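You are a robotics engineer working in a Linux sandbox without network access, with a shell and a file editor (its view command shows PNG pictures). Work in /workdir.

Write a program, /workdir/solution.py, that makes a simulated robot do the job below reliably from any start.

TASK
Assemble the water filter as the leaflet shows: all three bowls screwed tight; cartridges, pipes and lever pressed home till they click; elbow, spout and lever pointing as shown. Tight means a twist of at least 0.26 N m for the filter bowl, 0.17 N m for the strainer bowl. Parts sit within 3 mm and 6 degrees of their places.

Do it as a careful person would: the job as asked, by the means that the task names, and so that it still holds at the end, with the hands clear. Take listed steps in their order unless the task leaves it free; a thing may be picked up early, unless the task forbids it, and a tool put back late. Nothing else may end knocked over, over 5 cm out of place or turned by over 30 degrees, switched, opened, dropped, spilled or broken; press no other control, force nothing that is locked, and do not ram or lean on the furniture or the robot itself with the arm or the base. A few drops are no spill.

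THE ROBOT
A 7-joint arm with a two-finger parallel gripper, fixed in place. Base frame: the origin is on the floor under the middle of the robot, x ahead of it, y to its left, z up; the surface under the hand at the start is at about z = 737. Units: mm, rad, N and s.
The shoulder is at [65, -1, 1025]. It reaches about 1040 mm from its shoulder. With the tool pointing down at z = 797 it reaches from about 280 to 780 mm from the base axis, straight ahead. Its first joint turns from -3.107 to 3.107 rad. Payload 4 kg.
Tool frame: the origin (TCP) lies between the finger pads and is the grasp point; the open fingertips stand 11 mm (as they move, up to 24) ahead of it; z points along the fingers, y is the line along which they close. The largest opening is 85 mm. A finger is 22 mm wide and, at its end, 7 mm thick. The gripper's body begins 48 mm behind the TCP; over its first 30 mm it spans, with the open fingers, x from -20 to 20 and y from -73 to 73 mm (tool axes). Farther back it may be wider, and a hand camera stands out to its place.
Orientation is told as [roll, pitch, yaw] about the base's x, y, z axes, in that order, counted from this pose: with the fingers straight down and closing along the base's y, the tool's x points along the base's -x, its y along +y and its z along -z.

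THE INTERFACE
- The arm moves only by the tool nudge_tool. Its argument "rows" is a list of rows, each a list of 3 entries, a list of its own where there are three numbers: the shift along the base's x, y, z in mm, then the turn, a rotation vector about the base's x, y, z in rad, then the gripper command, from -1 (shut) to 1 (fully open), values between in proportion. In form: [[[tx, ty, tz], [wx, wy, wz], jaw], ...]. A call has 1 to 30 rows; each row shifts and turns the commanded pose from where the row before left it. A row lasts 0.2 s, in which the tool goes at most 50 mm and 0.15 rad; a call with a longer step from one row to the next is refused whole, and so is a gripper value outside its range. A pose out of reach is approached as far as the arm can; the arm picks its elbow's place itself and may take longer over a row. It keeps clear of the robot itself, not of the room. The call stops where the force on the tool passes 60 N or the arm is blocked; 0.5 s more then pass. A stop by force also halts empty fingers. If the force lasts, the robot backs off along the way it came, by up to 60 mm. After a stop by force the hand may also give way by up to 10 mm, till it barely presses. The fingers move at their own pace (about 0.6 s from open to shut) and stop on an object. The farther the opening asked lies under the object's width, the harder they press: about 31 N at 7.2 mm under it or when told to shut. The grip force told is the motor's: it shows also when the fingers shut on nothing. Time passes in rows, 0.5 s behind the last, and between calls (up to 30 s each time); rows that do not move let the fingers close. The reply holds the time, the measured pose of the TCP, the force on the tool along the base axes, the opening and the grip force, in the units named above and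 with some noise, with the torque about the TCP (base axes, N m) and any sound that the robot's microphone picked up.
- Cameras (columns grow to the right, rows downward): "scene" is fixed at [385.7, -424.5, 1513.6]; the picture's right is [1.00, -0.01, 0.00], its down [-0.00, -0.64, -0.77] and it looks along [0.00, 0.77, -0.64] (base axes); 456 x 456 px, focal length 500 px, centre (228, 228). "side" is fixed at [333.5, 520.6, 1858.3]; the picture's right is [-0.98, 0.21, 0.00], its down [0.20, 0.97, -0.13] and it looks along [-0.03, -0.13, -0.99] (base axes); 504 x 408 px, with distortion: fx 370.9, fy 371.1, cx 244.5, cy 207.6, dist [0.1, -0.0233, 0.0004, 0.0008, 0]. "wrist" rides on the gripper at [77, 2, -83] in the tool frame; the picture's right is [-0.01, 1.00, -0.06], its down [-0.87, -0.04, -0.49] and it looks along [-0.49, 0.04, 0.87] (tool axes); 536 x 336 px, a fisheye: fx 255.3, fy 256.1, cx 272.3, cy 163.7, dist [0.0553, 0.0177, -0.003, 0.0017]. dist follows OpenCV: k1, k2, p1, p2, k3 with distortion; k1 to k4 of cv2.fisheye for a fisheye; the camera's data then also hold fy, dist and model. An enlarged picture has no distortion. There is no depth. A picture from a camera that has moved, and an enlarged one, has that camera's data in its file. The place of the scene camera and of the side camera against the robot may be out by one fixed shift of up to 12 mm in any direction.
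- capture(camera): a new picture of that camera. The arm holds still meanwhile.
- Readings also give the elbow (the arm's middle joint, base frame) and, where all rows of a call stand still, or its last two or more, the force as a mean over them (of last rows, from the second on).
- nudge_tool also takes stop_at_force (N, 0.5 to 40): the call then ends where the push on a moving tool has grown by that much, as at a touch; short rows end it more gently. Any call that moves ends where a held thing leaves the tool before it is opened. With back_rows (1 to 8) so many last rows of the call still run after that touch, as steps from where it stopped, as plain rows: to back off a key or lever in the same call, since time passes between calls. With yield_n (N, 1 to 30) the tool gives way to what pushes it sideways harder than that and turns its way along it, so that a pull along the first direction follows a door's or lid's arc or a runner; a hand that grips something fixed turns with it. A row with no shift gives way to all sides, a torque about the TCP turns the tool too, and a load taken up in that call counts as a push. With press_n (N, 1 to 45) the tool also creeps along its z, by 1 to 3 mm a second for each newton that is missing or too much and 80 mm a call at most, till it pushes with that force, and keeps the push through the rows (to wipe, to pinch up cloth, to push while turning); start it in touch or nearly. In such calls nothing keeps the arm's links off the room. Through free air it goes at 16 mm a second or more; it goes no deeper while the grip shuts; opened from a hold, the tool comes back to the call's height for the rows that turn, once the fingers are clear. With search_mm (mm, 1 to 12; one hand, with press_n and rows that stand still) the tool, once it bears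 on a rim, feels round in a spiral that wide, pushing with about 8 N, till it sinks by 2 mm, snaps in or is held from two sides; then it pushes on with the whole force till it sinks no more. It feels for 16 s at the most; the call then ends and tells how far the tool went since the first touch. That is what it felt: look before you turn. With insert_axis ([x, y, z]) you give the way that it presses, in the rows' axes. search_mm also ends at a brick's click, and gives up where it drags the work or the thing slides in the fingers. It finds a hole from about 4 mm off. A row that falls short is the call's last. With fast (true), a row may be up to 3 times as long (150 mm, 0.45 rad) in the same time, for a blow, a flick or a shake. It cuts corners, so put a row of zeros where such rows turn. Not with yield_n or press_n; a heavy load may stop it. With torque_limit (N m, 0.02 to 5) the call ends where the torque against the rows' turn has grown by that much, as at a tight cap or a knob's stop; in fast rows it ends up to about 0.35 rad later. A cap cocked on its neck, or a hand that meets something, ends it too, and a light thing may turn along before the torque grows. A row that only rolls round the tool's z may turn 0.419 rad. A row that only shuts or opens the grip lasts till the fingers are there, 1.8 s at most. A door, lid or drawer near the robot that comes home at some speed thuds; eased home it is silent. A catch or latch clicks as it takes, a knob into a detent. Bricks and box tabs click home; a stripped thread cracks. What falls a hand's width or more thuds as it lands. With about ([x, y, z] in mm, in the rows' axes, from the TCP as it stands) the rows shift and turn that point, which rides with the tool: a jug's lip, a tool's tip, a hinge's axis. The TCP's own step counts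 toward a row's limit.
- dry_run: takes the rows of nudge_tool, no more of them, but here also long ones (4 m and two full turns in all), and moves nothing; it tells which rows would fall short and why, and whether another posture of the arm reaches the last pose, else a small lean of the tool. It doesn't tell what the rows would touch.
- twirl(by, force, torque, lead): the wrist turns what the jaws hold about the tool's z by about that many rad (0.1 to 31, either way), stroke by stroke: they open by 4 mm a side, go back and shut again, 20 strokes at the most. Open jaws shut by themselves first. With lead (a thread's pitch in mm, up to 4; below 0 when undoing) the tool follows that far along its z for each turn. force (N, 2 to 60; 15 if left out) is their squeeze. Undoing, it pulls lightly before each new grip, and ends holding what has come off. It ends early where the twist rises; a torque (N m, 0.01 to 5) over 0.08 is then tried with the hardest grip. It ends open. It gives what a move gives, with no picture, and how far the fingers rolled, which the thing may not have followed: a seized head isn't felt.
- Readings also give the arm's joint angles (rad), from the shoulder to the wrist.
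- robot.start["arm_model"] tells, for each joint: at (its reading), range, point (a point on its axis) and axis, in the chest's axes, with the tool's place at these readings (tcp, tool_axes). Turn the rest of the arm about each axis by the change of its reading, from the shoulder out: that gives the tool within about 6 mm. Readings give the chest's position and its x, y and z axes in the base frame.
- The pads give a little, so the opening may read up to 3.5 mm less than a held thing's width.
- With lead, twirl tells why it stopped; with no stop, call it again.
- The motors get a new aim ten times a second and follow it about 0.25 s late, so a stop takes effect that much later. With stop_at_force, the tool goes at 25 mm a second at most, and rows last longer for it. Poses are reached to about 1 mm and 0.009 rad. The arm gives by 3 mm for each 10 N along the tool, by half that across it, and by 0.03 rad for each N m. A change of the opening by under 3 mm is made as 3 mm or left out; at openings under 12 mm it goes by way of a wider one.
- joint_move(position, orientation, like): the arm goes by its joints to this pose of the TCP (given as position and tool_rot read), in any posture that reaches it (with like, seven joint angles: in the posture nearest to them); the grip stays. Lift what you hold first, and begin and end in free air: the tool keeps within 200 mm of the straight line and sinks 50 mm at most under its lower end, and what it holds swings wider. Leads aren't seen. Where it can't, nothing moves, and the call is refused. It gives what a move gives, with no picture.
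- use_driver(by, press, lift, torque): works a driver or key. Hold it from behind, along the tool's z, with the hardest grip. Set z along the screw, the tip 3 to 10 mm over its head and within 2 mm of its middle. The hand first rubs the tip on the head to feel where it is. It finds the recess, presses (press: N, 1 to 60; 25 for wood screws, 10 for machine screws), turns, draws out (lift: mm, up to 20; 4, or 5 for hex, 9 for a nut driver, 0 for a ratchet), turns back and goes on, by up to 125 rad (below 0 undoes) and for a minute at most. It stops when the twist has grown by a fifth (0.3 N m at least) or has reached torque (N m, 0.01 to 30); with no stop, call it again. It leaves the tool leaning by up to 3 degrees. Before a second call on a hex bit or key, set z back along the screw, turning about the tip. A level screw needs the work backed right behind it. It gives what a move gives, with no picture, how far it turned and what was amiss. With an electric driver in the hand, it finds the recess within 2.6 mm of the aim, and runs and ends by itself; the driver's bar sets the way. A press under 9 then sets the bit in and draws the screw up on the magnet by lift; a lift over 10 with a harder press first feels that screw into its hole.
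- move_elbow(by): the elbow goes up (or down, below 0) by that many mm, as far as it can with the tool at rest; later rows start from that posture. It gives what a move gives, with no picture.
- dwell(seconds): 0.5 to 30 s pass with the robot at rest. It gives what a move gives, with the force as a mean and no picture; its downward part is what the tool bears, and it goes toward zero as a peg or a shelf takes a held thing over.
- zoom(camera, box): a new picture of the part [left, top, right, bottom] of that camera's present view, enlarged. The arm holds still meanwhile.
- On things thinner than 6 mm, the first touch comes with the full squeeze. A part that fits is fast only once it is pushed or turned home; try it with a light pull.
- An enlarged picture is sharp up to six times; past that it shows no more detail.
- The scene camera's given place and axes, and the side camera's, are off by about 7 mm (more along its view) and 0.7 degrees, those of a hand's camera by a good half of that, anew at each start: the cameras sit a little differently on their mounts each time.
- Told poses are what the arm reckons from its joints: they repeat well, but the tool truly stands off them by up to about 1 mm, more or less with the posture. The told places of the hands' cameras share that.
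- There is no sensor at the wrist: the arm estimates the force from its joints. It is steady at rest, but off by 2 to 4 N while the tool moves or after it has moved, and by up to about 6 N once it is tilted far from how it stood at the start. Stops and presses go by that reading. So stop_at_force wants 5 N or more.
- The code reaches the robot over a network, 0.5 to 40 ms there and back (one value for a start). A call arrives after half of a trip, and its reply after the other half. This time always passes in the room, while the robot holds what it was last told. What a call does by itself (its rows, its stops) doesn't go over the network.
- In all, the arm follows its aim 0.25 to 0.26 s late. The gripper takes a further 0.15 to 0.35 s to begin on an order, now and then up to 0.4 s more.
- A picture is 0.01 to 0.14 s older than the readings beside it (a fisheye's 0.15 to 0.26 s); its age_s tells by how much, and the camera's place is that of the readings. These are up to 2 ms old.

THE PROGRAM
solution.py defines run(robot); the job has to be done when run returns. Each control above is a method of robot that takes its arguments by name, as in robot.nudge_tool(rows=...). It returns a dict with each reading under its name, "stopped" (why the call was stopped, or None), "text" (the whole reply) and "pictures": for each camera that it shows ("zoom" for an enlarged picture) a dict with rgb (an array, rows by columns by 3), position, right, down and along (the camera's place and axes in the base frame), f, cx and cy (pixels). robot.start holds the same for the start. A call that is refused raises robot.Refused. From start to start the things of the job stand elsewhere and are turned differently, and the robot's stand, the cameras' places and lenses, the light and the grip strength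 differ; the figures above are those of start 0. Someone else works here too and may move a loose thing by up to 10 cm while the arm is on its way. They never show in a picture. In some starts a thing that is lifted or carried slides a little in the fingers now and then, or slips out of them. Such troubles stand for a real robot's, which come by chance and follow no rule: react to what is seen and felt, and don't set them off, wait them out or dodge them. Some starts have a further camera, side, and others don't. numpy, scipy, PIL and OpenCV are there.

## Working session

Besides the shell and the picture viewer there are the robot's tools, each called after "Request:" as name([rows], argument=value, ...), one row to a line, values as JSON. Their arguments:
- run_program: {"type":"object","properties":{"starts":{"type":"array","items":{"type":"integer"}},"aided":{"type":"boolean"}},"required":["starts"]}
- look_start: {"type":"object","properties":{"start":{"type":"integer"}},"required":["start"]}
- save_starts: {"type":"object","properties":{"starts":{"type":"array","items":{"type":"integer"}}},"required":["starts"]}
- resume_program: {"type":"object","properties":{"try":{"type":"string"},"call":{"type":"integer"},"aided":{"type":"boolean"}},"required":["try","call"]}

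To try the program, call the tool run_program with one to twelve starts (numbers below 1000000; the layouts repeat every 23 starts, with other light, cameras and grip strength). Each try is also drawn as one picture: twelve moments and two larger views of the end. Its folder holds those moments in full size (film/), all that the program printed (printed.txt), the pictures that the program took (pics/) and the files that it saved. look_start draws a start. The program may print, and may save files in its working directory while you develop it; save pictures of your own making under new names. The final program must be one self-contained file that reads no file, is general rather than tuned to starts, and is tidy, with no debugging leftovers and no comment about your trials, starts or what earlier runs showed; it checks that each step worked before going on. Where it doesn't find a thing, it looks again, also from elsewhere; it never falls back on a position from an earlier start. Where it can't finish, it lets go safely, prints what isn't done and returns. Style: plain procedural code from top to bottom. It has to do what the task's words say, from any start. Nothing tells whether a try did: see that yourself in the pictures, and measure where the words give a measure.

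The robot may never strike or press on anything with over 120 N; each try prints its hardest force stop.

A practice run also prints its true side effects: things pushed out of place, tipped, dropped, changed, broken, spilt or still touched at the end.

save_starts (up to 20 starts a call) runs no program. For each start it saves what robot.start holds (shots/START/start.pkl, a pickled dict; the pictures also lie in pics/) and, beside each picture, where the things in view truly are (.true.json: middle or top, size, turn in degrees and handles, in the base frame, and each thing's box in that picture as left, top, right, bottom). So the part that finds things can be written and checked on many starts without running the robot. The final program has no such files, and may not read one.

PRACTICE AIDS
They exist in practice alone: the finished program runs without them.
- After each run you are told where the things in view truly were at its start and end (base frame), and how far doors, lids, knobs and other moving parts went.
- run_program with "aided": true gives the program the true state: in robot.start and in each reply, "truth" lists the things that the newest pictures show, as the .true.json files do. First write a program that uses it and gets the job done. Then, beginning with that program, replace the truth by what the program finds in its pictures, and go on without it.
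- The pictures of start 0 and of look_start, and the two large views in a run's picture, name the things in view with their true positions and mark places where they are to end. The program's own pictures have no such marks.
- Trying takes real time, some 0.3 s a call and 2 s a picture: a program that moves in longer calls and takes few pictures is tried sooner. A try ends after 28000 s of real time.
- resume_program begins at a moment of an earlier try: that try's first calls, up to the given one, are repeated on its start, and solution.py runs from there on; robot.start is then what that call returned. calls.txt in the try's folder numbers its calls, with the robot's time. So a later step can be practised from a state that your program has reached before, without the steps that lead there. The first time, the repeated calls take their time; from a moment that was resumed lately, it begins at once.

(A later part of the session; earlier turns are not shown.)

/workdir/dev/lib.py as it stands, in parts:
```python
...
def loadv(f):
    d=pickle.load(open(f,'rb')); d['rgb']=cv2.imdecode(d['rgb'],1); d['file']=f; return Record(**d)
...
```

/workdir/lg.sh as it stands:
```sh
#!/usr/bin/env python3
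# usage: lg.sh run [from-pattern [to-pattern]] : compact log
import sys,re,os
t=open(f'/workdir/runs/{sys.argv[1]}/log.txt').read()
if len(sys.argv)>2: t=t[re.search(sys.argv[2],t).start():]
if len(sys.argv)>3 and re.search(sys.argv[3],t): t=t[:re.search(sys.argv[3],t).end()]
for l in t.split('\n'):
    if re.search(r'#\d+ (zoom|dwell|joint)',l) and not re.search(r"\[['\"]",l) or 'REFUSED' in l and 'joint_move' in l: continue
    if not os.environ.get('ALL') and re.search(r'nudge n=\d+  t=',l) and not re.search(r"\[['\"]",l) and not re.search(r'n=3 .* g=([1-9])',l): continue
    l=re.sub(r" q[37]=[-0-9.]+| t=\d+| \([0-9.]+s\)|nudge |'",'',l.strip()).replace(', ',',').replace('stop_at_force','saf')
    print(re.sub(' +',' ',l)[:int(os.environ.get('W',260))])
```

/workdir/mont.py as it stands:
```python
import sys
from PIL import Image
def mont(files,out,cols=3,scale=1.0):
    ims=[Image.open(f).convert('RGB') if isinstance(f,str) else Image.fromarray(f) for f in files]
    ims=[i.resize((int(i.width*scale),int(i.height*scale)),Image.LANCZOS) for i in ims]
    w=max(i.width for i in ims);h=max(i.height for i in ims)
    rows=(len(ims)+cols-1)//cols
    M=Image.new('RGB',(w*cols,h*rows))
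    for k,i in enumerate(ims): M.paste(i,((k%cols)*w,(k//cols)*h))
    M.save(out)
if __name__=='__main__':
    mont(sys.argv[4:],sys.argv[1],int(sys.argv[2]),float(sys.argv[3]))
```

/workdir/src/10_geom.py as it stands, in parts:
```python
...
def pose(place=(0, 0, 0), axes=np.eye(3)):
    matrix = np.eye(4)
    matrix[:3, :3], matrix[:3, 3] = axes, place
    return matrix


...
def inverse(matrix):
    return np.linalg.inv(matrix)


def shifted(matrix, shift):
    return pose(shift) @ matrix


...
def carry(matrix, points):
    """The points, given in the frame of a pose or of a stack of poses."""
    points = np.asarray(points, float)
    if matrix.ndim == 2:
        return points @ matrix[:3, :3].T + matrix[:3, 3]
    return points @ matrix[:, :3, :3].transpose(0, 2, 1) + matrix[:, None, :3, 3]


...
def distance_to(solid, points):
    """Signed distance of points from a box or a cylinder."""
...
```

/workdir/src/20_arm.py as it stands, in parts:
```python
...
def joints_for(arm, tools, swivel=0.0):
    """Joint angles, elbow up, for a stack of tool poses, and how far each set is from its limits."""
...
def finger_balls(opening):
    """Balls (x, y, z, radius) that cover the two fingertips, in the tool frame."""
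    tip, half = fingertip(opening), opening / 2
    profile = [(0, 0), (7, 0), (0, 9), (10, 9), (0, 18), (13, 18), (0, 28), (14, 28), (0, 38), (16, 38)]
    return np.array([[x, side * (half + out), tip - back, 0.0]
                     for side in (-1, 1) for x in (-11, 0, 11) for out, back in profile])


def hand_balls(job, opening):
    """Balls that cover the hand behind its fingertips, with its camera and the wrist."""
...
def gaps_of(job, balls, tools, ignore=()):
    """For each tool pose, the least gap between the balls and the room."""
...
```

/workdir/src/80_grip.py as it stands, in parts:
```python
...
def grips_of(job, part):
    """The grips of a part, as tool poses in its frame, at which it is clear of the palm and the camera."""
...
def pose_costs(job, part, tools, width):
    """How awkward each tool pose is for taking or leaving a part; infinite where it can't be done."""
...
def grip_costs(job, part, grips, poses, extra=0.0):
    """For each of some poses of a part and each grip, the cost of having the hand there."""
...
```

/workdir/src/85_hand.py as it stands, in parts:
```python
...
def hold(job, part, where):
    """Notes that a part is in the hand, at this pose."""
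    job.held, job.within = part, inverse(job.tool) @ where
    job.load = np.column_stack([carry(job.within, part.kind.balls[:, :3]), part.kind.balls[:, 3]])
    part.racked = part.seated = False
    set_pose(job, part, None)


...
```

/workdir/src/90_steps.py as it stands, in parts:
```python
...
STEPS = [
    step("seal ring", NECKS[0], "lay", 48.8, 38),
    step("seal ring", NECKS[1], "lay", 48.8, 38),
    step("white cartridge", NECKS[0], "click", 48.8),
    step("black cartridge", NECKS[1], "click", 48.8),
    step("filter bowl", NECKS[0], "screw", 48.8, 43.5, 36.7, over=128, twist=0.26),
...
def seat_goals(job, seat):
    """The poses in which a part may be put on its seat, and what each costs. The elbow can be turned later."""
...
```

```bash
cd /workdir && for r in 016_start0 016_start1 016_start5; do echo == $r; W=200 ./lg.sh $r 'checkpoint 8' | grep -E '^(M |>|TRUE|==)|stopped|reach,|torque_limit|press_n' ; done
```

```text
== 016_start0
> plan_moves link pipe [(0.8,tilt 0 w 12,True)] @605
> track_manifold False @619
> track_manifold False @623
> refind_manifold True @626
#633 n=6 {press_n: 45,insert_axis: [0,0,-1],search_mm: 4} p=[319.7,380.3,846.4] F=[0.74,-0.96,7.63] M=[-0.03,-0.07,0.76] w=12.6 g=30.9 [the tool went since the first touch: [0.4,0.6,-0.4]]
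> put_on_seat True foot [ 0.2 -0.5 32.5] @633
> examine link pipe True off [-0.1 0. ] foot 32.2 tilt 0.1 yaw 179.4 @644
TRUE link pipe [ 29.2 -43.2 66.1] foot 34.4 tilt 0 yaw -0
== checkpoint 9 646 real 1715
> plan_moves inlet elbow [(1.4,tilt 75 w 47,True)] @655
#672 n=6 {press_n: 45,insert_axis: [0,0,-1],search_mm: 4} p=[423.6,235.5,818.1] F=[2.79,-0.44,11.26] M=[-0.18,-0.25,0.42] w=46.2 g=31.0 [the tool went since the first touch: [1.4,1.1,-4.4],heard: snap
> put_on_seat True foot [ 5.9 -1.9 32.6] @672
> examine inlet elbow True off [ 0.5 -1.4] foot 33.8 tilt 0.9 yaw -106.1 @684
TRUE inlet elbow [-131.4 -51.9 61.2] foot 33.4 tilt 0 yaw -286
#690 n=7 {torque_limit: 0.5} p=[406.8,248.3,834.1] F=[-0.1,-2.0,0.3] M=[0.38,0.02,-0.12] w=18.5 g=19.0 [stopped in row 4: the torque grew by the amount asked; the commanded pose is now the measured on
TRUE filter manifold [-2.4 5.5 26.5] foot -0.3 tilt 0 yaw 3
TRUE inlet elbow [-131.4 -51.9 61.2] foot 33.4 tilt 0 yaw -286
== checkpoint 10 694 real 1805
> plan_moves tap lever [(1.2,tilt 0 w 24,True)] @703
#720 n=6 {press_n: 45,insert_axis: [0,0,-1],search_mm: 4} p=[251.5,451.5,806.1] F=[-0.05,-1.78,9.59] M=[0.22,0.07,0.02] w=24.1 g=31.1 [the tool went since the first touch: [-0.5,-0.5,-1.2],heard: snap
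> put_on_seat True foot [-0.2 0.4 39.3] @720
> examine tap lever True off [-0.1 0.1] foot 39.2 tilt 0.2 yaw -89.9 @731
TRUE tap lever [125.5 -46.2 49.3] foot 39.4 tilt 0 yaw -0
== checkpoint 11 733 real 1873
> plan_moves curved spout [(0.0,tilt 0 w 12,True)] @742
#763 n=6 {press_n: 45,insert_axis: [0,0,-1],search_mm: 4} p=[192.5,419.9,901.3] F=[0.43,-1.55,8.8] M=[0.38,-0.05,0.1] w=11.8 g=30.9 [the tool went since the first touch: [-0.7,0.0,-19.9],heard: snap,s
> put_on_seat True foot [-5.5 0.4 31.7] @763
> examine curved spout True off [0.4 0.4] foot 32.3 tilt 0.1 yaw -0.6 @776
TRUE curved spout [166.3 33.7 111.8] foot 33.4 tilt 0 yaw -0
== 016_start1
> plan_moves link pipe [(0.8,tilt 0 w 12,True)] @565
> track_manifold False @580
> track_manifold False @583
> refind_manifold True @586
#592 n=6 {press_n: 45,insert_axis: [0,0,-1],search_mm: 4} p=[352.2,292.7,842.9] F=[-0.7,0.22,8.27] M=[0.0,-0.37,0.44] w=12.1 g=50.5 [the tool went since the first touch: [0.9,-6.2,-0.6]]
> put_on_seat True foot [ 5. -2.1 35. ] @592
> examine link pipe True off [-0.2 0.3] foot 32.4 tilt 0.1 yaw -0.8 @602
TRUE link pipe [ 28.6 -43. 66.1] foot 34.0 tilt 0 yaw 180
== checkpoint 9 604 real 1588
> plan_moves inlet elbow [] @614
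> plan_moves inlet elbow [] @623
> plan_moves inlet elbow [] @632
== checkpoint 10 633 real 1648
> plan_moves tap lever [(1.4,tilt 15 w 25,True)] @643
#659 n=6 {press_n: 45,insert_axis: [0,0,-1],search_mm: 4} p=[418.6,211.5,801.3] F=[-2.13,1.0,10.08] M=[-0.09,0.12,-0.19] w=24.4 g=51.0 [the tool went since the first touch: [-3.6,-5.1,-1.2],heard: sna
> put_on_seat True foot [ 1.3 -4.7 38.8] @659
> examine tap lever True off [0.1 0. ] foot 39.3 tilt 0.2 yaw -88.9 @669
TRUE tap lever [125.8 -46.4 49.6] foot 38.9 tilt 0 yaw 1
== checkpoint 11 671 real 1710
> plan_moves curved spout [(0.0,tilt 0 w 12,True)] @681
#701 n=6 {press_n: 45,insert_axis: [0,0,-1],search_mm: 4} p=[481.0,248.6,900.6] F=[-0.57,-3.21,11.48] M=[0.08,-0.09,-0.04] w=12.1 g=50.3 [the tool went since the first touch: [1.1,-2.7,-0.5],heard: sn
> put_on_seat True foot [ 1.9 0.1 36.7] @701
> examine curved spout True off [-0.4 0.2] foot 32.7 tilt 0.2 yaw 0.4 @712
TRUE curved spout [165. 33.8 111.7] foot 33.1 tilt 0 yaw -1
== 016_start5
> plan_moves link pipe [(2.1,tilt 15 w 69,True)] @716
> track_manifold False @731
> track_manifold False @734
> refind_manifold True @737
#743 n=6 {press_n: 45,insert_axis: [0,0,-1],search_mm: 4} p=[463.5,137.7,829.7] F=[0.08,1.08,6.98] M=[0.25,0.26,-1.41] w=67.2 g=68.6 [the tool went since the first touch: [-2.0,-9.1,0.1]]
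> put_on_seat True foot [ 4. -6.6 31.3] @743
> examine link pipe True off [-0.2 -0.4] foot 32.9 tilt 0.2 yaw -0.1 @753
TRUE link pipe [ 29.2 -43.3 66.1] foot 33.7 tilt 0 yaw 180
== checkpoint 9 755 real 1434
> plan_moves inlet elbow [(2.4,tilt 90 w 47,True)] @764
#782 n=6 {press_n: 45,insert_axis: [0,0,-1],search_mm: 4} p=[359.9,230.8,826.6] F=[4.61,-1.19,10.1] M=[0.12,-0.07,0.33] w=46.7 g=70.5 [the tool went since the first touch: [-1.0,-1.1,-2.0],heard: snap
> put_on_seat True foot [-0.5 1.3 32.8] @782
> examine inlet elbow True off [0.1 0.5] foot 33.8 tilt 0.7 yaw 35.3 @792
TRUE inlet elbow [-116.3 -26.8 61.2] foot 32.7 tilt 0 yaw 216
#798 n=7 {torque_limit: 0.5} p=[346.6,248.7,844.7] F=[-1.5,1.1,-0.2] M=[-0.13,0.14,0.04] w=18.4 g=37.1 [stopped in row 5: the torque grew by the amount asked; the commanded pose is now the measured on
TRUE filter manifold [ 0.4 -1.4 25.8] foot -0.7 tilt 0 yaw -1
TRUE inlet elbow [-116.3 -26.8 61.2] foot 32.7 tilt 0 yaw 216
== checkpoint 10 802 real 1511
> plan_moves tap lever [(0.6,tilt 15 w 24,True)] @812
#827 n=6 {press_n: 45,insert_axis: [0,0,-1],search_mm: 4} p=[547.3,83.4,815.3] F=[-2.49,-0.19,12.74] M=[-0.12,0.15,0.03] w=24.3 g=70.6 [the tool went since the first touch: [0.1,0.1,-10.0],heard: snap
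> put_on_seat True foot [ 0.3 -1.4 39.4] @827
> examine tap lever True off [-0.7 -0.1] foot 40.2 tilt 0.1 yaw -90.5 @838
TRUE tap lever [125.2 -46.7 49.4] foot 38.6 tilt 0 yaw -0
== checkpoint 11 840 real 1555
> plan_moves curved spout [(0.1,tilt 15 w 12,True)] @849
#866 n=6 {press_n: 45,insert_axis: [0,0,-1],search_mm: 4} p=[599.8,132.8,912.6] F=[-1.19,-0.8,8.21] M=[0.08,0.06,-0.1] w=12.0 g=70.1 [the tool went since the first touch: [-0.9,0.0,-20.0],heard: snap,
> put_on_seat True foot [ 2.5 -1.4 32.9] @866
> examine curved spout True off [ 0.4 -0.2] foot 33.0 tilt 0.1 yaw 0.5 @877
TRUE curved spout [166.5 33.6 111.3] foot 32.7 tilt 0 yaw -1
```

```bash
cd /workdir
grep -E '#(6[89]|70) ' runs/016_start5/log.txt | cut -c1-250
cat > tmp/d1.py <<'E'
exec(open('/workdir/dev/lib.py').read())
n,d=pickle.load(open('/workdir/runs/016_start5/c_1.pkl','rb')); job=Record(**d)
n,d=pickle.load(open('/workdir/runs/016_start5/c_0.pkl','rb')); j0=Record(**d)
print(job.held.name, job.within, job.opening, job.gripped, list(job.solids))
v=loadv('/workdir/runs/016_start5/v0067.pkl'); job.tool=v.tool; job.joints=joints_for(job.arm,v.tool[None])[0][0]
goals,extra=seat_goals(job,STEPS[0])
tools=np.array(goals)@inverse(job.within)
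print(pose_costs(job,job.held,tools,job.opening))
print(gaps_of(job,finger_balls(job.opening),tools,('table',)))
print(gaps_of(job,finger_balls(job.opening+9),tools,('table',)))
E
OMP_NUM_THREADS=1 python3 tmp/d1.py
```

```text
   #68 nudge n=6 {'stop_at_force': 9} t=182 p=[264.4, 266.9, 775.7] F=[0.4, -0.2, -0.6] M=[-0.01, 0.0, 0.0] w=79.2 g=0.0 q3=-0.01 q7=0.40  (1.2s)
   #69 nudge n=3  t=183 p=[264.3, 266.4, 775.8] F=[0.54, -0.16, -0.55] M=[0.0, 0.06, 0.02] w=55.2 g=0.2 q3=-0.01 q7=0.40  (1.3s)
   #70 nudge n=7  t=185 p=[264.3, 267.3, 836.1] F=[0.4, -0.3, -0.5] M=[0.06, 0.07, -0.17] w=55.2 g=0.5 q3=-0.04 q7=0.43  (1.8s)
seal ring 1 [[ 0.98 -0.   -0.21  0.84]
 [-0.   -1.   -0.    0.52]
 [-0.21  0.   -0.98 16.78]
 [ 0.    0.    0.    1.  ]] 55.2 55.2 ['leaflet', 'wall', 'table', 'next leaflets', 'manifold', 'pipe rack', 'link pipe', 'curved spout', 'seal ring 1', 'seal ring 2', 'filter bowl 1', 'filter bowl 2', 'black cartridge', 'inlet elbow', 'tap lever', 'white cartridge', 'strainer gauze', 'strainer bowl', 'rail of seal ring 1']
[inf inf inf inf inf inf inf inf inf inf inf inf inf inf inf inf inf inf inf inf inf inf inf inf]
[-0.06 -0.06 -0.06 -0.06 -0.06 -0.06 -0.06 -0.06 -0.06 -0.06 -0.06 -0.06 -0.06 -0.06 -0.06 -0.06 -0.06 -0.06 -0.06 -0.06 -0.06 -0.06 -0.06 -0.06]
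[1.98 1.98 1.98 1.98 1.98 1.98 1.98 1.98 1.98 1.98 1.98 1.98 1.98 1.98 1.98 1.98 1.98 1.98 1.98 1.98 1.98 1.98 1.98 1.98]
```

```bash
cd /workdir && cat dev/t_plan.py dev/mkcache.py; grep -h 'heard' runs/01*/log.txt | grep -o "heard[^']*" | sort | uniq -c; grep -A12 'plan_moves link' runs/015_start5/log.txt | head -0; grep 'press_n' runs/015_start5/log.txt | cut -c1-400 | tail -5
```

```text
exec(open('dev/lib.py').read())
R=pickle.load(open('tmp/found.pkl','rb'))
def world(run):
    job,vs=cached(run); K=kit_shapes(job.scale)
    job.arm=read_arm(pickle.load(open('shots/1/start.pkl','rb'))); job.load=np.zeros((0,4)); job.opening=85
    set_leaflet(job,*job.leaflet,2)
    src=open('src/50_room.py').read(); a=src.index('    (left, front), (right, back) = job.extent'); b=src.index('    return views',a)
    import textwrap; exec(textwrap.dedent(src[a:b]),globals(),dict(job=job))
    for name,ws in R[run].items():
        for i,w in enumerate(ws[:2 if name in('seal ring','filter bowl') else 1]):
            n=name+(' %d'%(i+1) if name in('seal ring','filter bowl') else '')
            if name=='pipe rack' and w[:3,0]@job.worktop[:3,0]<0: w=w@pose(axes=turn(Z*np.pi))
            job.parts[n]=Record(name=n,kind=K[name]); set_pose(job,job.parts[n],w)
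    for n in ('link pipe','curved spout'): job.parts[n]=Record(name=n,kind=K[n]); set_pose(job,job.parts[n],in_rack(job,n))
    return job
def seat(job,p,z,yaw=0): return job.manifold@pose(np.array([p[0],p[1],z])*job.scale,turn(Z*yaw))
ST=[('seal ring 1',NECKS[0],38,0,24),('seal ring 2',NECKS[1],38,0,24),('white cartridge',NECKS[0],36,0,24),('black cartridge',NECKS[1],36,0,24),('filter bowl 1',NECKS[0],37,0,24),('filter bowl 2',NECKS[1],37,0,24),('strainer gauze',STRAINER_NECK,34,0,24),('strainer bowl',STRAINER_NECK,34,0,24),('link pipe',COLLETS[1:3].mean(0),35,0,2),('inlet elbow',COLLETS[0],35,np.pi,24),('tap lever',VALVE,39,-np.pi/2,1),('curved spout',COLLETS[3],35,0,1)]
def one(run):
    job=world(run); out=run[9:].rjust(3); t0=time.time()
    for n,p,z,yaw,c in ST:
        part=job.parts[n]; g=seat(job,p,z,yaw)
        m=direct_moves(job,part,spins(g,c))
        out+=' |%s '%(n.split()[0][0]+n.split()[1][:2])+('%.1f t%d'%(m[0].cost,np.degrees(angle_between(m[0].grip.hold[:3,2],-Z))+.5) if m else 'NONE')
        set_pose(job,part,g)
    return out+' %.0fs'%(time.time()-t0)
if __name__=='__main__':
    from multiprocessing import Pool
    for o in Pool(2).imap(one,RUNS): print(o)
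exec(open('dev/t_room.py').read().split("if __name__")[0])
C=pickle.load(open('tmp/cache.pkl','rb'))
for run in RUNS:
    job,vs=cached(run)
    job.leaflet=find_leaflet(job,[v for v in vs if v.tag=='leaflet'][0])
    C[run]=job
pickle.dump(C,open('tmp/cache.pkl','wb'))
     21 heard: snap
      1 heard: thud
   #66 nudge n=6 {'press_n': 45, 'insert_axis': [0, 0, -1], 'search_mm': 3} t=192 p=[472.3, 138.4, 850.7] F=[0.02, -2.19, 8.02] M=[-0.27, 0.07, 0.01] w=12.0 g=70.5 q3=0.03 q7=0.98 ['the tool went since the first touch: [-0.7, 0.8, -1.6]', 'heard: snap', 'stopped in row 6: it sank and bears again, or is held from two sides; the commanded pose is now the measured one'] (13.4s)
   #94 nudge n=6 {'press_n': 45, 'insert_axis': [0, 0, -1], 'search_mm': 3} t=243 p=[382.0, 233.2, 827.0] F=[1.67, -1.71, 11.72] M=[-0.15, -0.14, 0.26] w=46.7 g=69.4 q3=0.08 q7=-2.56 ['the tool went since the first touch: [0.3, 1.2, -1.7]', 'heard: snap', 'stopped in row 6: it sank and bears again, or is held from two sides; the commanded pose is now the measured one'] (4.7s)
   #122 nudge n=6 {'press_n': 45, 'insert_axis': [0, 0, -1], 'search_mm': 3} t=289 p=[555.0, 69.2, 815.2] F=[-1.62, 0.63, 12.57] M=[-0.06, 0.29, 0.04] w=24.3 g=70.6 q3=-0.01 q7=0.61 ['the tool went since the first touch: [0.1, 0.4, -10.3]', 'heard: snap', 'stopped in row 6: it sank and bears again, or is held from two sides; the commanded pose is now the measured one'] (4.3s)
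   #148 nudge n=6 {'press_n': 45, 'insert_axis': [0, 0, -1], 'search_mm': 3} t=341 p=[607.8, 110.7, 913.0] F=[-0.75, 0.28, 8.78] M=[0.04, -0.26, 0.1] w=12.0 g=70.1 q3=-0.05 q7=1.84 ['the tool went since the first touch: [-1.3, 0.1, -20.2]', 'heard: snap', 'stopped in row 6: it sank and bears again, or is held from two sides; the commanded pose is now the measured one'] (6.4s)
```

```bash
cd /workdir && W=150 ./lg.sh 016_start1 'checkpoint 9' 'elbow \[\]'; ls runs/016_start1/f06[01]*; python3 mont.py tmp/m.png 3 0.8 runs/016_start1/f0611.jpg runs/016_start1/f0614.jpg
```

```text
checkpoint 9 604 real 1588
fit inspect v[611,614] q=0.73 d=[-0.3 0.3 -0.4] rot=[-0.01,0.0,-0.01]
> plan_moves inlet elbow []
runs/016_start1/f0600.jpg
runs/016_start1/f0601.jpg
runs/016_start1/f0602.jpg
runs/016_start1/f0611.jpg
runs/016_start1/f0614.jpg
```

View /workdir/tmp/m.png

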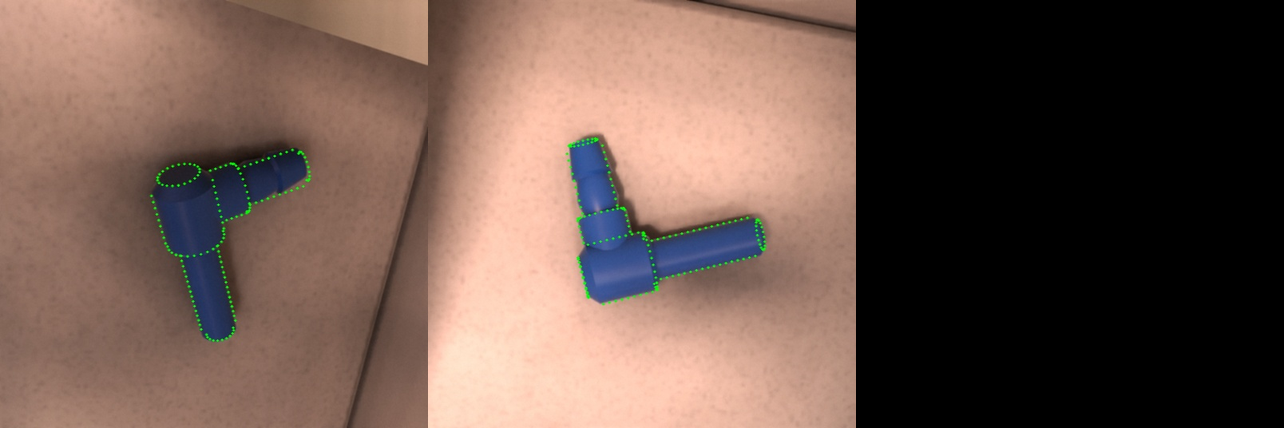

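```bash
cd /workdir && cat > tmp/d1.py <<'E'
exec(open('/workdir/dev/lib.py').read())
n,d=pickle.load(open('/workdir/runs/016_start1/c_10.pkl','rb')); job=Record(**d)
p=job.parts['inlet elbow']; print(p.last, np.hypot(*p.last[:2]), carry(inverse(job.worktop),p.last), job.extent, (inverse(job.worktop)@p.pose)[:3,:3])
G=grips_of(job,p); t=grip_costs(job,p,G,[p.pose])[0]; l=grip_costs(job,p,G,*seat_goals(job,STEPS[9])).min(0)
for g,a,b in zip(G,t,l):
    if np.isfinite(a): print(round(g.width), g.hold[:3,2], round(a,1), round(b,1))
tools=np.array([p.pose@g.hold for g in G]); ok=tools[:,2,2]<-.5
print(np.column_stack([tools[ok,2,2],joints_for(job.arm,tools[ok])[1]])[::6].T)
E
OMP_NUM_THREADS=1 python3 tmp/d1.py
```

```text
[720.99 316.86 739.68] 787.5488042784075 [274.45 226.38   7.76] [[-478. -154.]
 [ 466.  292.]] [[-0.38 -0.06 -0.92]
 [ 0.92 -0.06 -0.38]
 [-0.04 -1.    0.08]]
[[-0.56 -0.76 -0.9  -0.98 -1.   -0.94 -0.82 -0.65 -0.56 -0.76 -0.98 -1.   -0.82 -0.65 -0.9  -0.98 -0.94 -0.82]
 [ 0.67  0.54  0.64  0.44 -1.   -1.   -1.   -1.    0.64  0.51  0.38 -1.   -1.   -1.    0.65  0.32 -1.   -1.  ]]
```

```bash
cd /workdir && cat > tmp/d1.py <<'E'
exec(open('/workdir/dev/lib.py').read())
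n,d=pickle.load(open('/workdir/runs/016_start1/c_5.pkl','rb')); job=Record(**d)
v=loadv('/workdir/runs/016_start1/v0360.pkl'); t=shifted(v.tool,-5.6*Z)
B=np.vstack([finger_balls(55),hand_balls(job,55)])
for k,S in job.solids.items():
    if S:
        D=np.min([distance_to(s,carry(t,B[:,:3]))-B[:,3] for s in S],0)
        if D.min()<40: print(k,D.min().round(1),B[D.argmin()])
E
OMP_NUM_THREADS=1 python3 tmp/d1.py; grep -E '#(35[7-9]|36[2-4]) ' runs/016_start1/log.txt | cut -c1-200; python3 mont.py tmp/m.png 3 0.9 runs/016_start1/f0360.jpg runs/016_start1/f0361.jpg runs/016_start1/f0356.jpg
```

```text
manifold 28.2 [ 88.17  -5.56 -93.37  25.  ]
filter bowl 1 34.5 [-11.    34.5   20.21   0.  ]
black cartridge 11.1 [11.   27.5  11.21  0.  ]
   #357 nudge n=2  t=679 p=[438.1, 285.9, 963.2] F=[0.3, 2.3, -3.5] M=[0.42, 0.21, 0.22] w=55.2 g=51.0 q3=-0.03 q7=-0.53  (1.5s)
   #358 nudge n=7 {'stop_at_force': 9} t=683 p=[438.5, 285.8, 883.5] F=[-1.1, 2.7, -4.0] M=[0.52, 0.2, 0.14] w=55.2 g=50.4 q3=-0.04 q7=-0.39  (3.4s)
   #359 dwell n=0 {'seconds': 0.5} t=684 p=[438.4, 285.8, 884.0] F=[-1.14, 2.72, -3.93] M=[0.52, 0.21, 0.14] w=55.2 g=50.2 q3=-0.04 q7=-0.39  (0.9s)
   #362 nudge n=1 {'stop_at_force': 9} t=685 p=[438.2, 285.9, 877.9] F=[-0.9, 2.3, -1.1] M=[0.45, 0.22, 0.14] w=55.2 g=50.1 q3=-0.04 q7=-0.38  (2.1s)
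   #363 nudge n=11 {'stop_at_force': 7} t=687 p=[438.2, 285.8, 877.9] F=[-0.5, 2.7, -2.6] M=[0.52, 0.23, 0.2] w=55.2 g=50.6 q3=-0.02 q7=-0.38 ["stopped in row 6: the force on the tool changed by as mu
   #364 nudge n=2 {'press_n': 8, 'insert_axis': [0, 0, -1], 'search_mm': 4} t=692 p=[437.9, 284.3, 869.2] F=[-0.36, 1.85, 2.01] M=[0.75, 0.28, -0.01] w=55.2 g=50.4 q3=-0.02 q7=-0.36 ['the tool went si
```

View /workdir/tmp/m.png

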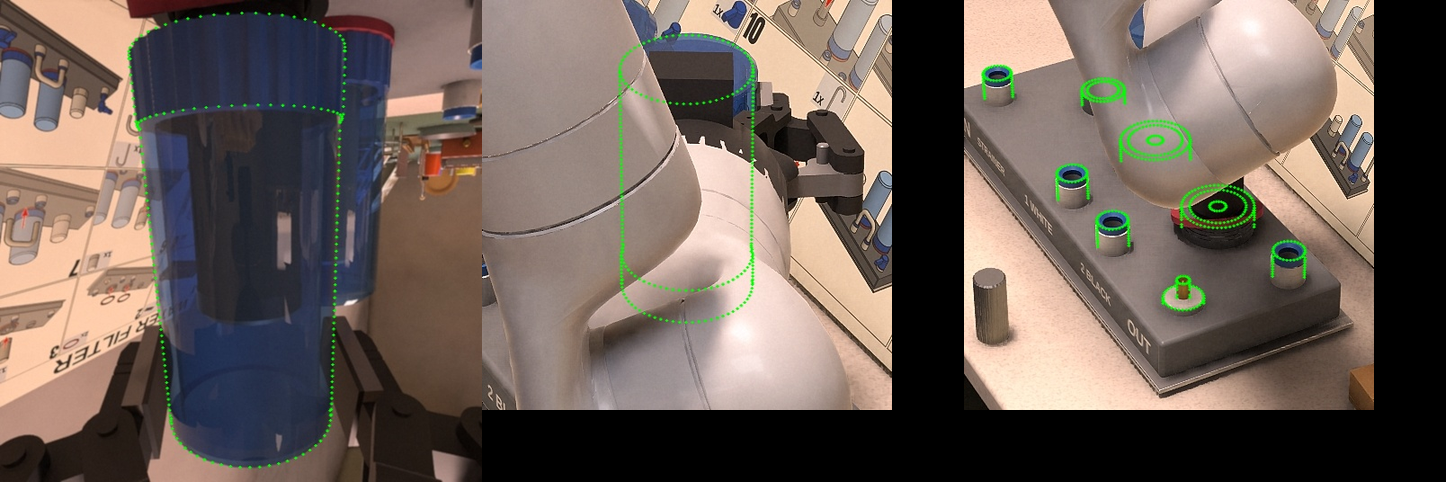

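```bash
cd /workdir && for r in 016_start0 016_start1; do W=150 ./lg.sh $r 'checkpoint 0' 'checkpoint 4' | grep -E '^(M |>|TRUE|==)|stopped|press_n|see_in|saf: 8|fit exam' | grep -v 'tilt 90'; done; grep align runs/016_*/log.txt
```

```text
> plan_moves seal ring 1 [(0.3,tilt 0 w 57,True)] @63
fit see_in_hand v[74,75] q=0.61 d=[ 1.8 -0.8 -4.9] rot=[-0.07,-0.13,-0.0]
fit see_in_hand v[78,79] q=0.67 d=[ 0.3 -0.3 -0.2] rot=[0.0,0.01,0.0]
#83 n=10 {saf: 8} p=[303.8,336.8,800.8] F=[-0.1,1.3,3.8] M=[-0.23,-0.06,0.04] w=55.9 g=5.4 
> put_on_seat True foot [ 0.2 0.1 39.4] @83
fit examine v[88,91,92] q=0.60 d=[-0.1 0. 0. ] rot=[-0.01,-0.0,-0.0]
> examine seal ring 1 True off [0.1 0.1] foot 39.5 tilt 0.4 yaw 15.1 @93
TRUE seal ring [366.7 111.5 15.5] foot 13.6 tilt 0 yaw -162
TRUE seal ring [-12. 22.2 44.3] foot 32.4 tilt 19 yaw -162
== checkpoint 1 95 real 272
> plan_moves seal ring 2 [(0.2,tilt 0 w 57,True)] @104
fit see_in_hand v[115,116] q=0.69 d=[ 0.7 -0.7 -2. ] rot=[-0.03,-0.05,0.0]
#120 n=9 {saf: 8} p=[244.9,394.7,795.6] F=[-2.7,-0.9,1.1] M=[0.1,-0.49,0.23] w=55.1 g=0.7 
> put_on_seat True foot [ 0.1 -0.2 38.2] @120
fit examine v[125,128,129] q=0.81 d=[-0.6 0.4 -4.8] rot=[0.0,0.0,0.16]
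> examine seal ring 2 True off [0.7 0.2] foot 33.4 tilt 0.2 yaw -155.8 @130
TRUE seal ring [70.2 22.2 35.4] foot 32.4 tilt 0 yaw -162
TRUE seal ring [-11.9 22.1 44.3] foot 32.4 tilt 19 yaw -162
== checkpoint 2 132 real 317
> plan_moves white cartridge [(1.3,tilt 60 w 31,True)] @144
fit see_in_hand v[155,156] q=0.85 d=[ 0.3 -0.3 0.4] rot=[0.01,0.0,0.0]
#160 n=6 {press_n: 45,insert_axis: [0,0,-1],search_mm: 4} p=[316.5,333.8,854.2] F=[-0.06,1.03,11.71] M=[0.0,-0.11,0.21] w=32.6 g=31.0 [the tool went s
> put_on_seat True foot [-0.2 -0.4 32.8] @160
fit examine v[166,169,170] q=0.85 d=[ 0.4 -0.3 -0.5] rot=[-0.0,0.0,-0.0]
> examine white cartridge True off [-0.4 0.1] foot 32.3 tilt 0.3 yaw -149.8 @171
TRUE white cartridge [-12.6 21.6 81. ] foot 32.4 tilt 0 yaw -149
== checkpoint 3 173 real 396
fit see_in_hand v[198,199] q=0.88 d=[ 0.2 -0.2 0.9] rot=[-0.01,-0.0,-0.0]
#203 n=6 {press_n: 45,insert_axis: [0,0,-1],search_mm: 4} p=[233.7,391.5,846.0] F=[-0.98,0.58,9.2] M=[0.0,-0.37,-0.02] w=31.1 g=30.6 [the tool went si
> put_on_seat True foot [-0.3 0. 32.8] @203
fit examine v[213,216,217] q=0.88 d=[ 0.1 0.1 -0.6] rot=[0.0,-0.0,-0.0]
> examine black cartridge True off [ 0.1 -0.3] foot 32.2 tilt 0.3 yaw 60.0 @218
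TRUE black cartridge [69.5 21.3 80. ] foot 32.4 tilt 0 yaw -299
== checkpoint 4
> plan_moves seal ring 1 [(0.3,tilt 0 w 58,True)] @63
fit see_in_hand v[73,74] q=0.73 d=[-0. -0.1 -0.8] rot=[-0.02,-0.01,-0.0]
#78 n=10 {saf: 8} p=[370.2,350.7,789.6] F=[-0.6,-0.4,0.5] M=[0.07,-0.09,0.17] w=56.3 g=0.1 
> put_on_seat True foot [ 0.2 -0. 37.7] @78
fit examine v[83,86,87] q=0.88 d=[ 0.5 -0.7 -4.8] rot=[0.01,0.0,-0.08]
> examine seal ring 1 True off [ 0.7 -0.2] foot 33.1 tilt 0.5 yaw 145.3 @88
TRUE seal ring [-11.7 21.8 35. ] foot 33.1 tilt 0 yaw -2
TRUE seal ring [-254.7 -75.6 14.6] foot 12.7 tilt 0 yaw -9
== checkpoint 1 90 real 274
> plan_moves seal ring 2 [(0.3,tilt 12 w 58,True)] @102
fit see_in_hand v[113,114] q=0.68 d=[ 3.6 -2.3 -4.9] rot=[-0.04,-0.05,0.0]
fit see_in_hand v[117,118] q=0.68 d=[ 0.1 -0.1 -0.4] rot=[-0.01,-0.01,-0.0]
#122 n=9 {saf: 8} p=[430.6,302.8,796.0] F=[-0.5,0.1,5.8] M=[0.32,0.04,0.24] w=56.8 g=8.1 
> put_on_seat True foot [ 0.2 0.8 39.5] @122
fit examine v[127,130,131] q=0.53 d=[-0.3 0.6 -4.8] rot=[-0.0,0.0,-0.16]
> examine seal ring 2 True off [-0.6 0.2] foot 34.9 tilt 0.3 yaw 170.6 @132
TRUE seal ring [-11.5 21.9 35. ] foot 33.1 tilt 0 yaw -2
TRUE seal ring [67.9 22.4 44.7] foot 33.1 tilt 22 yaw -3
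== checkpoint 2 134 real 329
> plan_moves white cartridge [(1.4,tilt 75 w 32,True)] @143
fit see_in_hand v[157,158] q=0.76 d=[ 0.2 0.6 -0.2] rot=[0.0,0.0,0.0]
#162 n=6 {press_n: 45,insert_axis: [0,0,-1],search_mm: 4} p=[360.0,359.4,846.2] F=[1.22,-0.88,12.77] M=[0.18,0.46,0.22] w=31.9 g=50.7 [the tool went s
> put_on_seat True foot [-0.1 0.1 32.1] @162
fit examine v[168,171,172] q=0.82 d=[-0.5 0.3 -0.2] rot=[-0.01,-0.0,-0.0]
> examine white cartridge True off [-0. -0.5] foot 31.9 tilt 0.9 yaw 179.8 @173
TRUE white cartridge [-13.1 21.7 80.6] foot 33.1 tilt 1 yaw 180
== checkpoint 3 175 real 413
> plan_moves black cartridge [(1.2,tilt 75 w 32,True)] @184
fit see_in_hand v[196,197] q=0.75 d=[-0.1 -1. 0.3] rot=[-0.01,-0.0,0.0]
#201 n=6 {press_n: 45,insert_axis: [0,0,-1],search_mm: 4} p=[443.6,287.0,846.8] F=[0.29,0.36,6.27] M=[0.45,0.37,0.23] w=32.3 g=50.3 [the tool went sin
> put_on_seat True foot [ 0. -0.4 32.5] @201
fit examine v[207,210,211] q=0.83 d=[ 0.4 0.4 -0.5] rot=[0.0,-0.0,-0.0]
> examine black cartridge True off [0.2 0.6] foot 32.0 tilt 0.2 yaw -15.0 @212
TRUE black cartridge [69.6 21.6 80.6] foot 33.1 tilt 0 yaw -15
== checkpoint 4
runs/016_start0/log.txt:  fit align_scene_camera v[42] q=0.76 d=[-19.7  -0.6   0.3] rot=[-0.0, -0.0, 0.0]
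runs/016_start0/log.txt:  fit align_scene_camera v[43, 44] q=0.81 d=[-0.1 -2.   2.2] rot=[0.0, -0.01, 0.01]
runs/016_start1/log.txt:  fit align_scene_camera v[42] q=0.73 d=[-17.5  -6.   -0.8] rot=[0.0, -0.0, 0.0]
runs/016_start1/log.txt:  fit align_scene_camera v[43, 44] q=0.73 d=[-0.9  1.9 -1.7] rot=[0.0, -0.01, 0.01]
runs/016_start5/log.txt:  fit align_scene_camera v[42] q=0.62 d=[  5.7  -8.5 -12.1] rot=[0.0, 0.0, -0.0]
runs/016_start5/log.txt:  fit align_scene_camera v[43, 44] q=0.75 d=[-1.5 10.2 -9.9] rot=[-0.0, 0.01, -0.01]
```

```bash
cd /workdir && python3 mont.py tmp/m.png 4 0.8 runs/016_start1/f0117.jpg runs/016_start1/f0118.jpg runs/016_start1/f0127.jpg runs/016_start1/f0131.jpg runs/016_start0/f0078.jpg runs/016_start0/f0079.jpg runs/016_start0/f0088.jpg runs/016_start0/f0092.jpg
```

```text
(no output)
```

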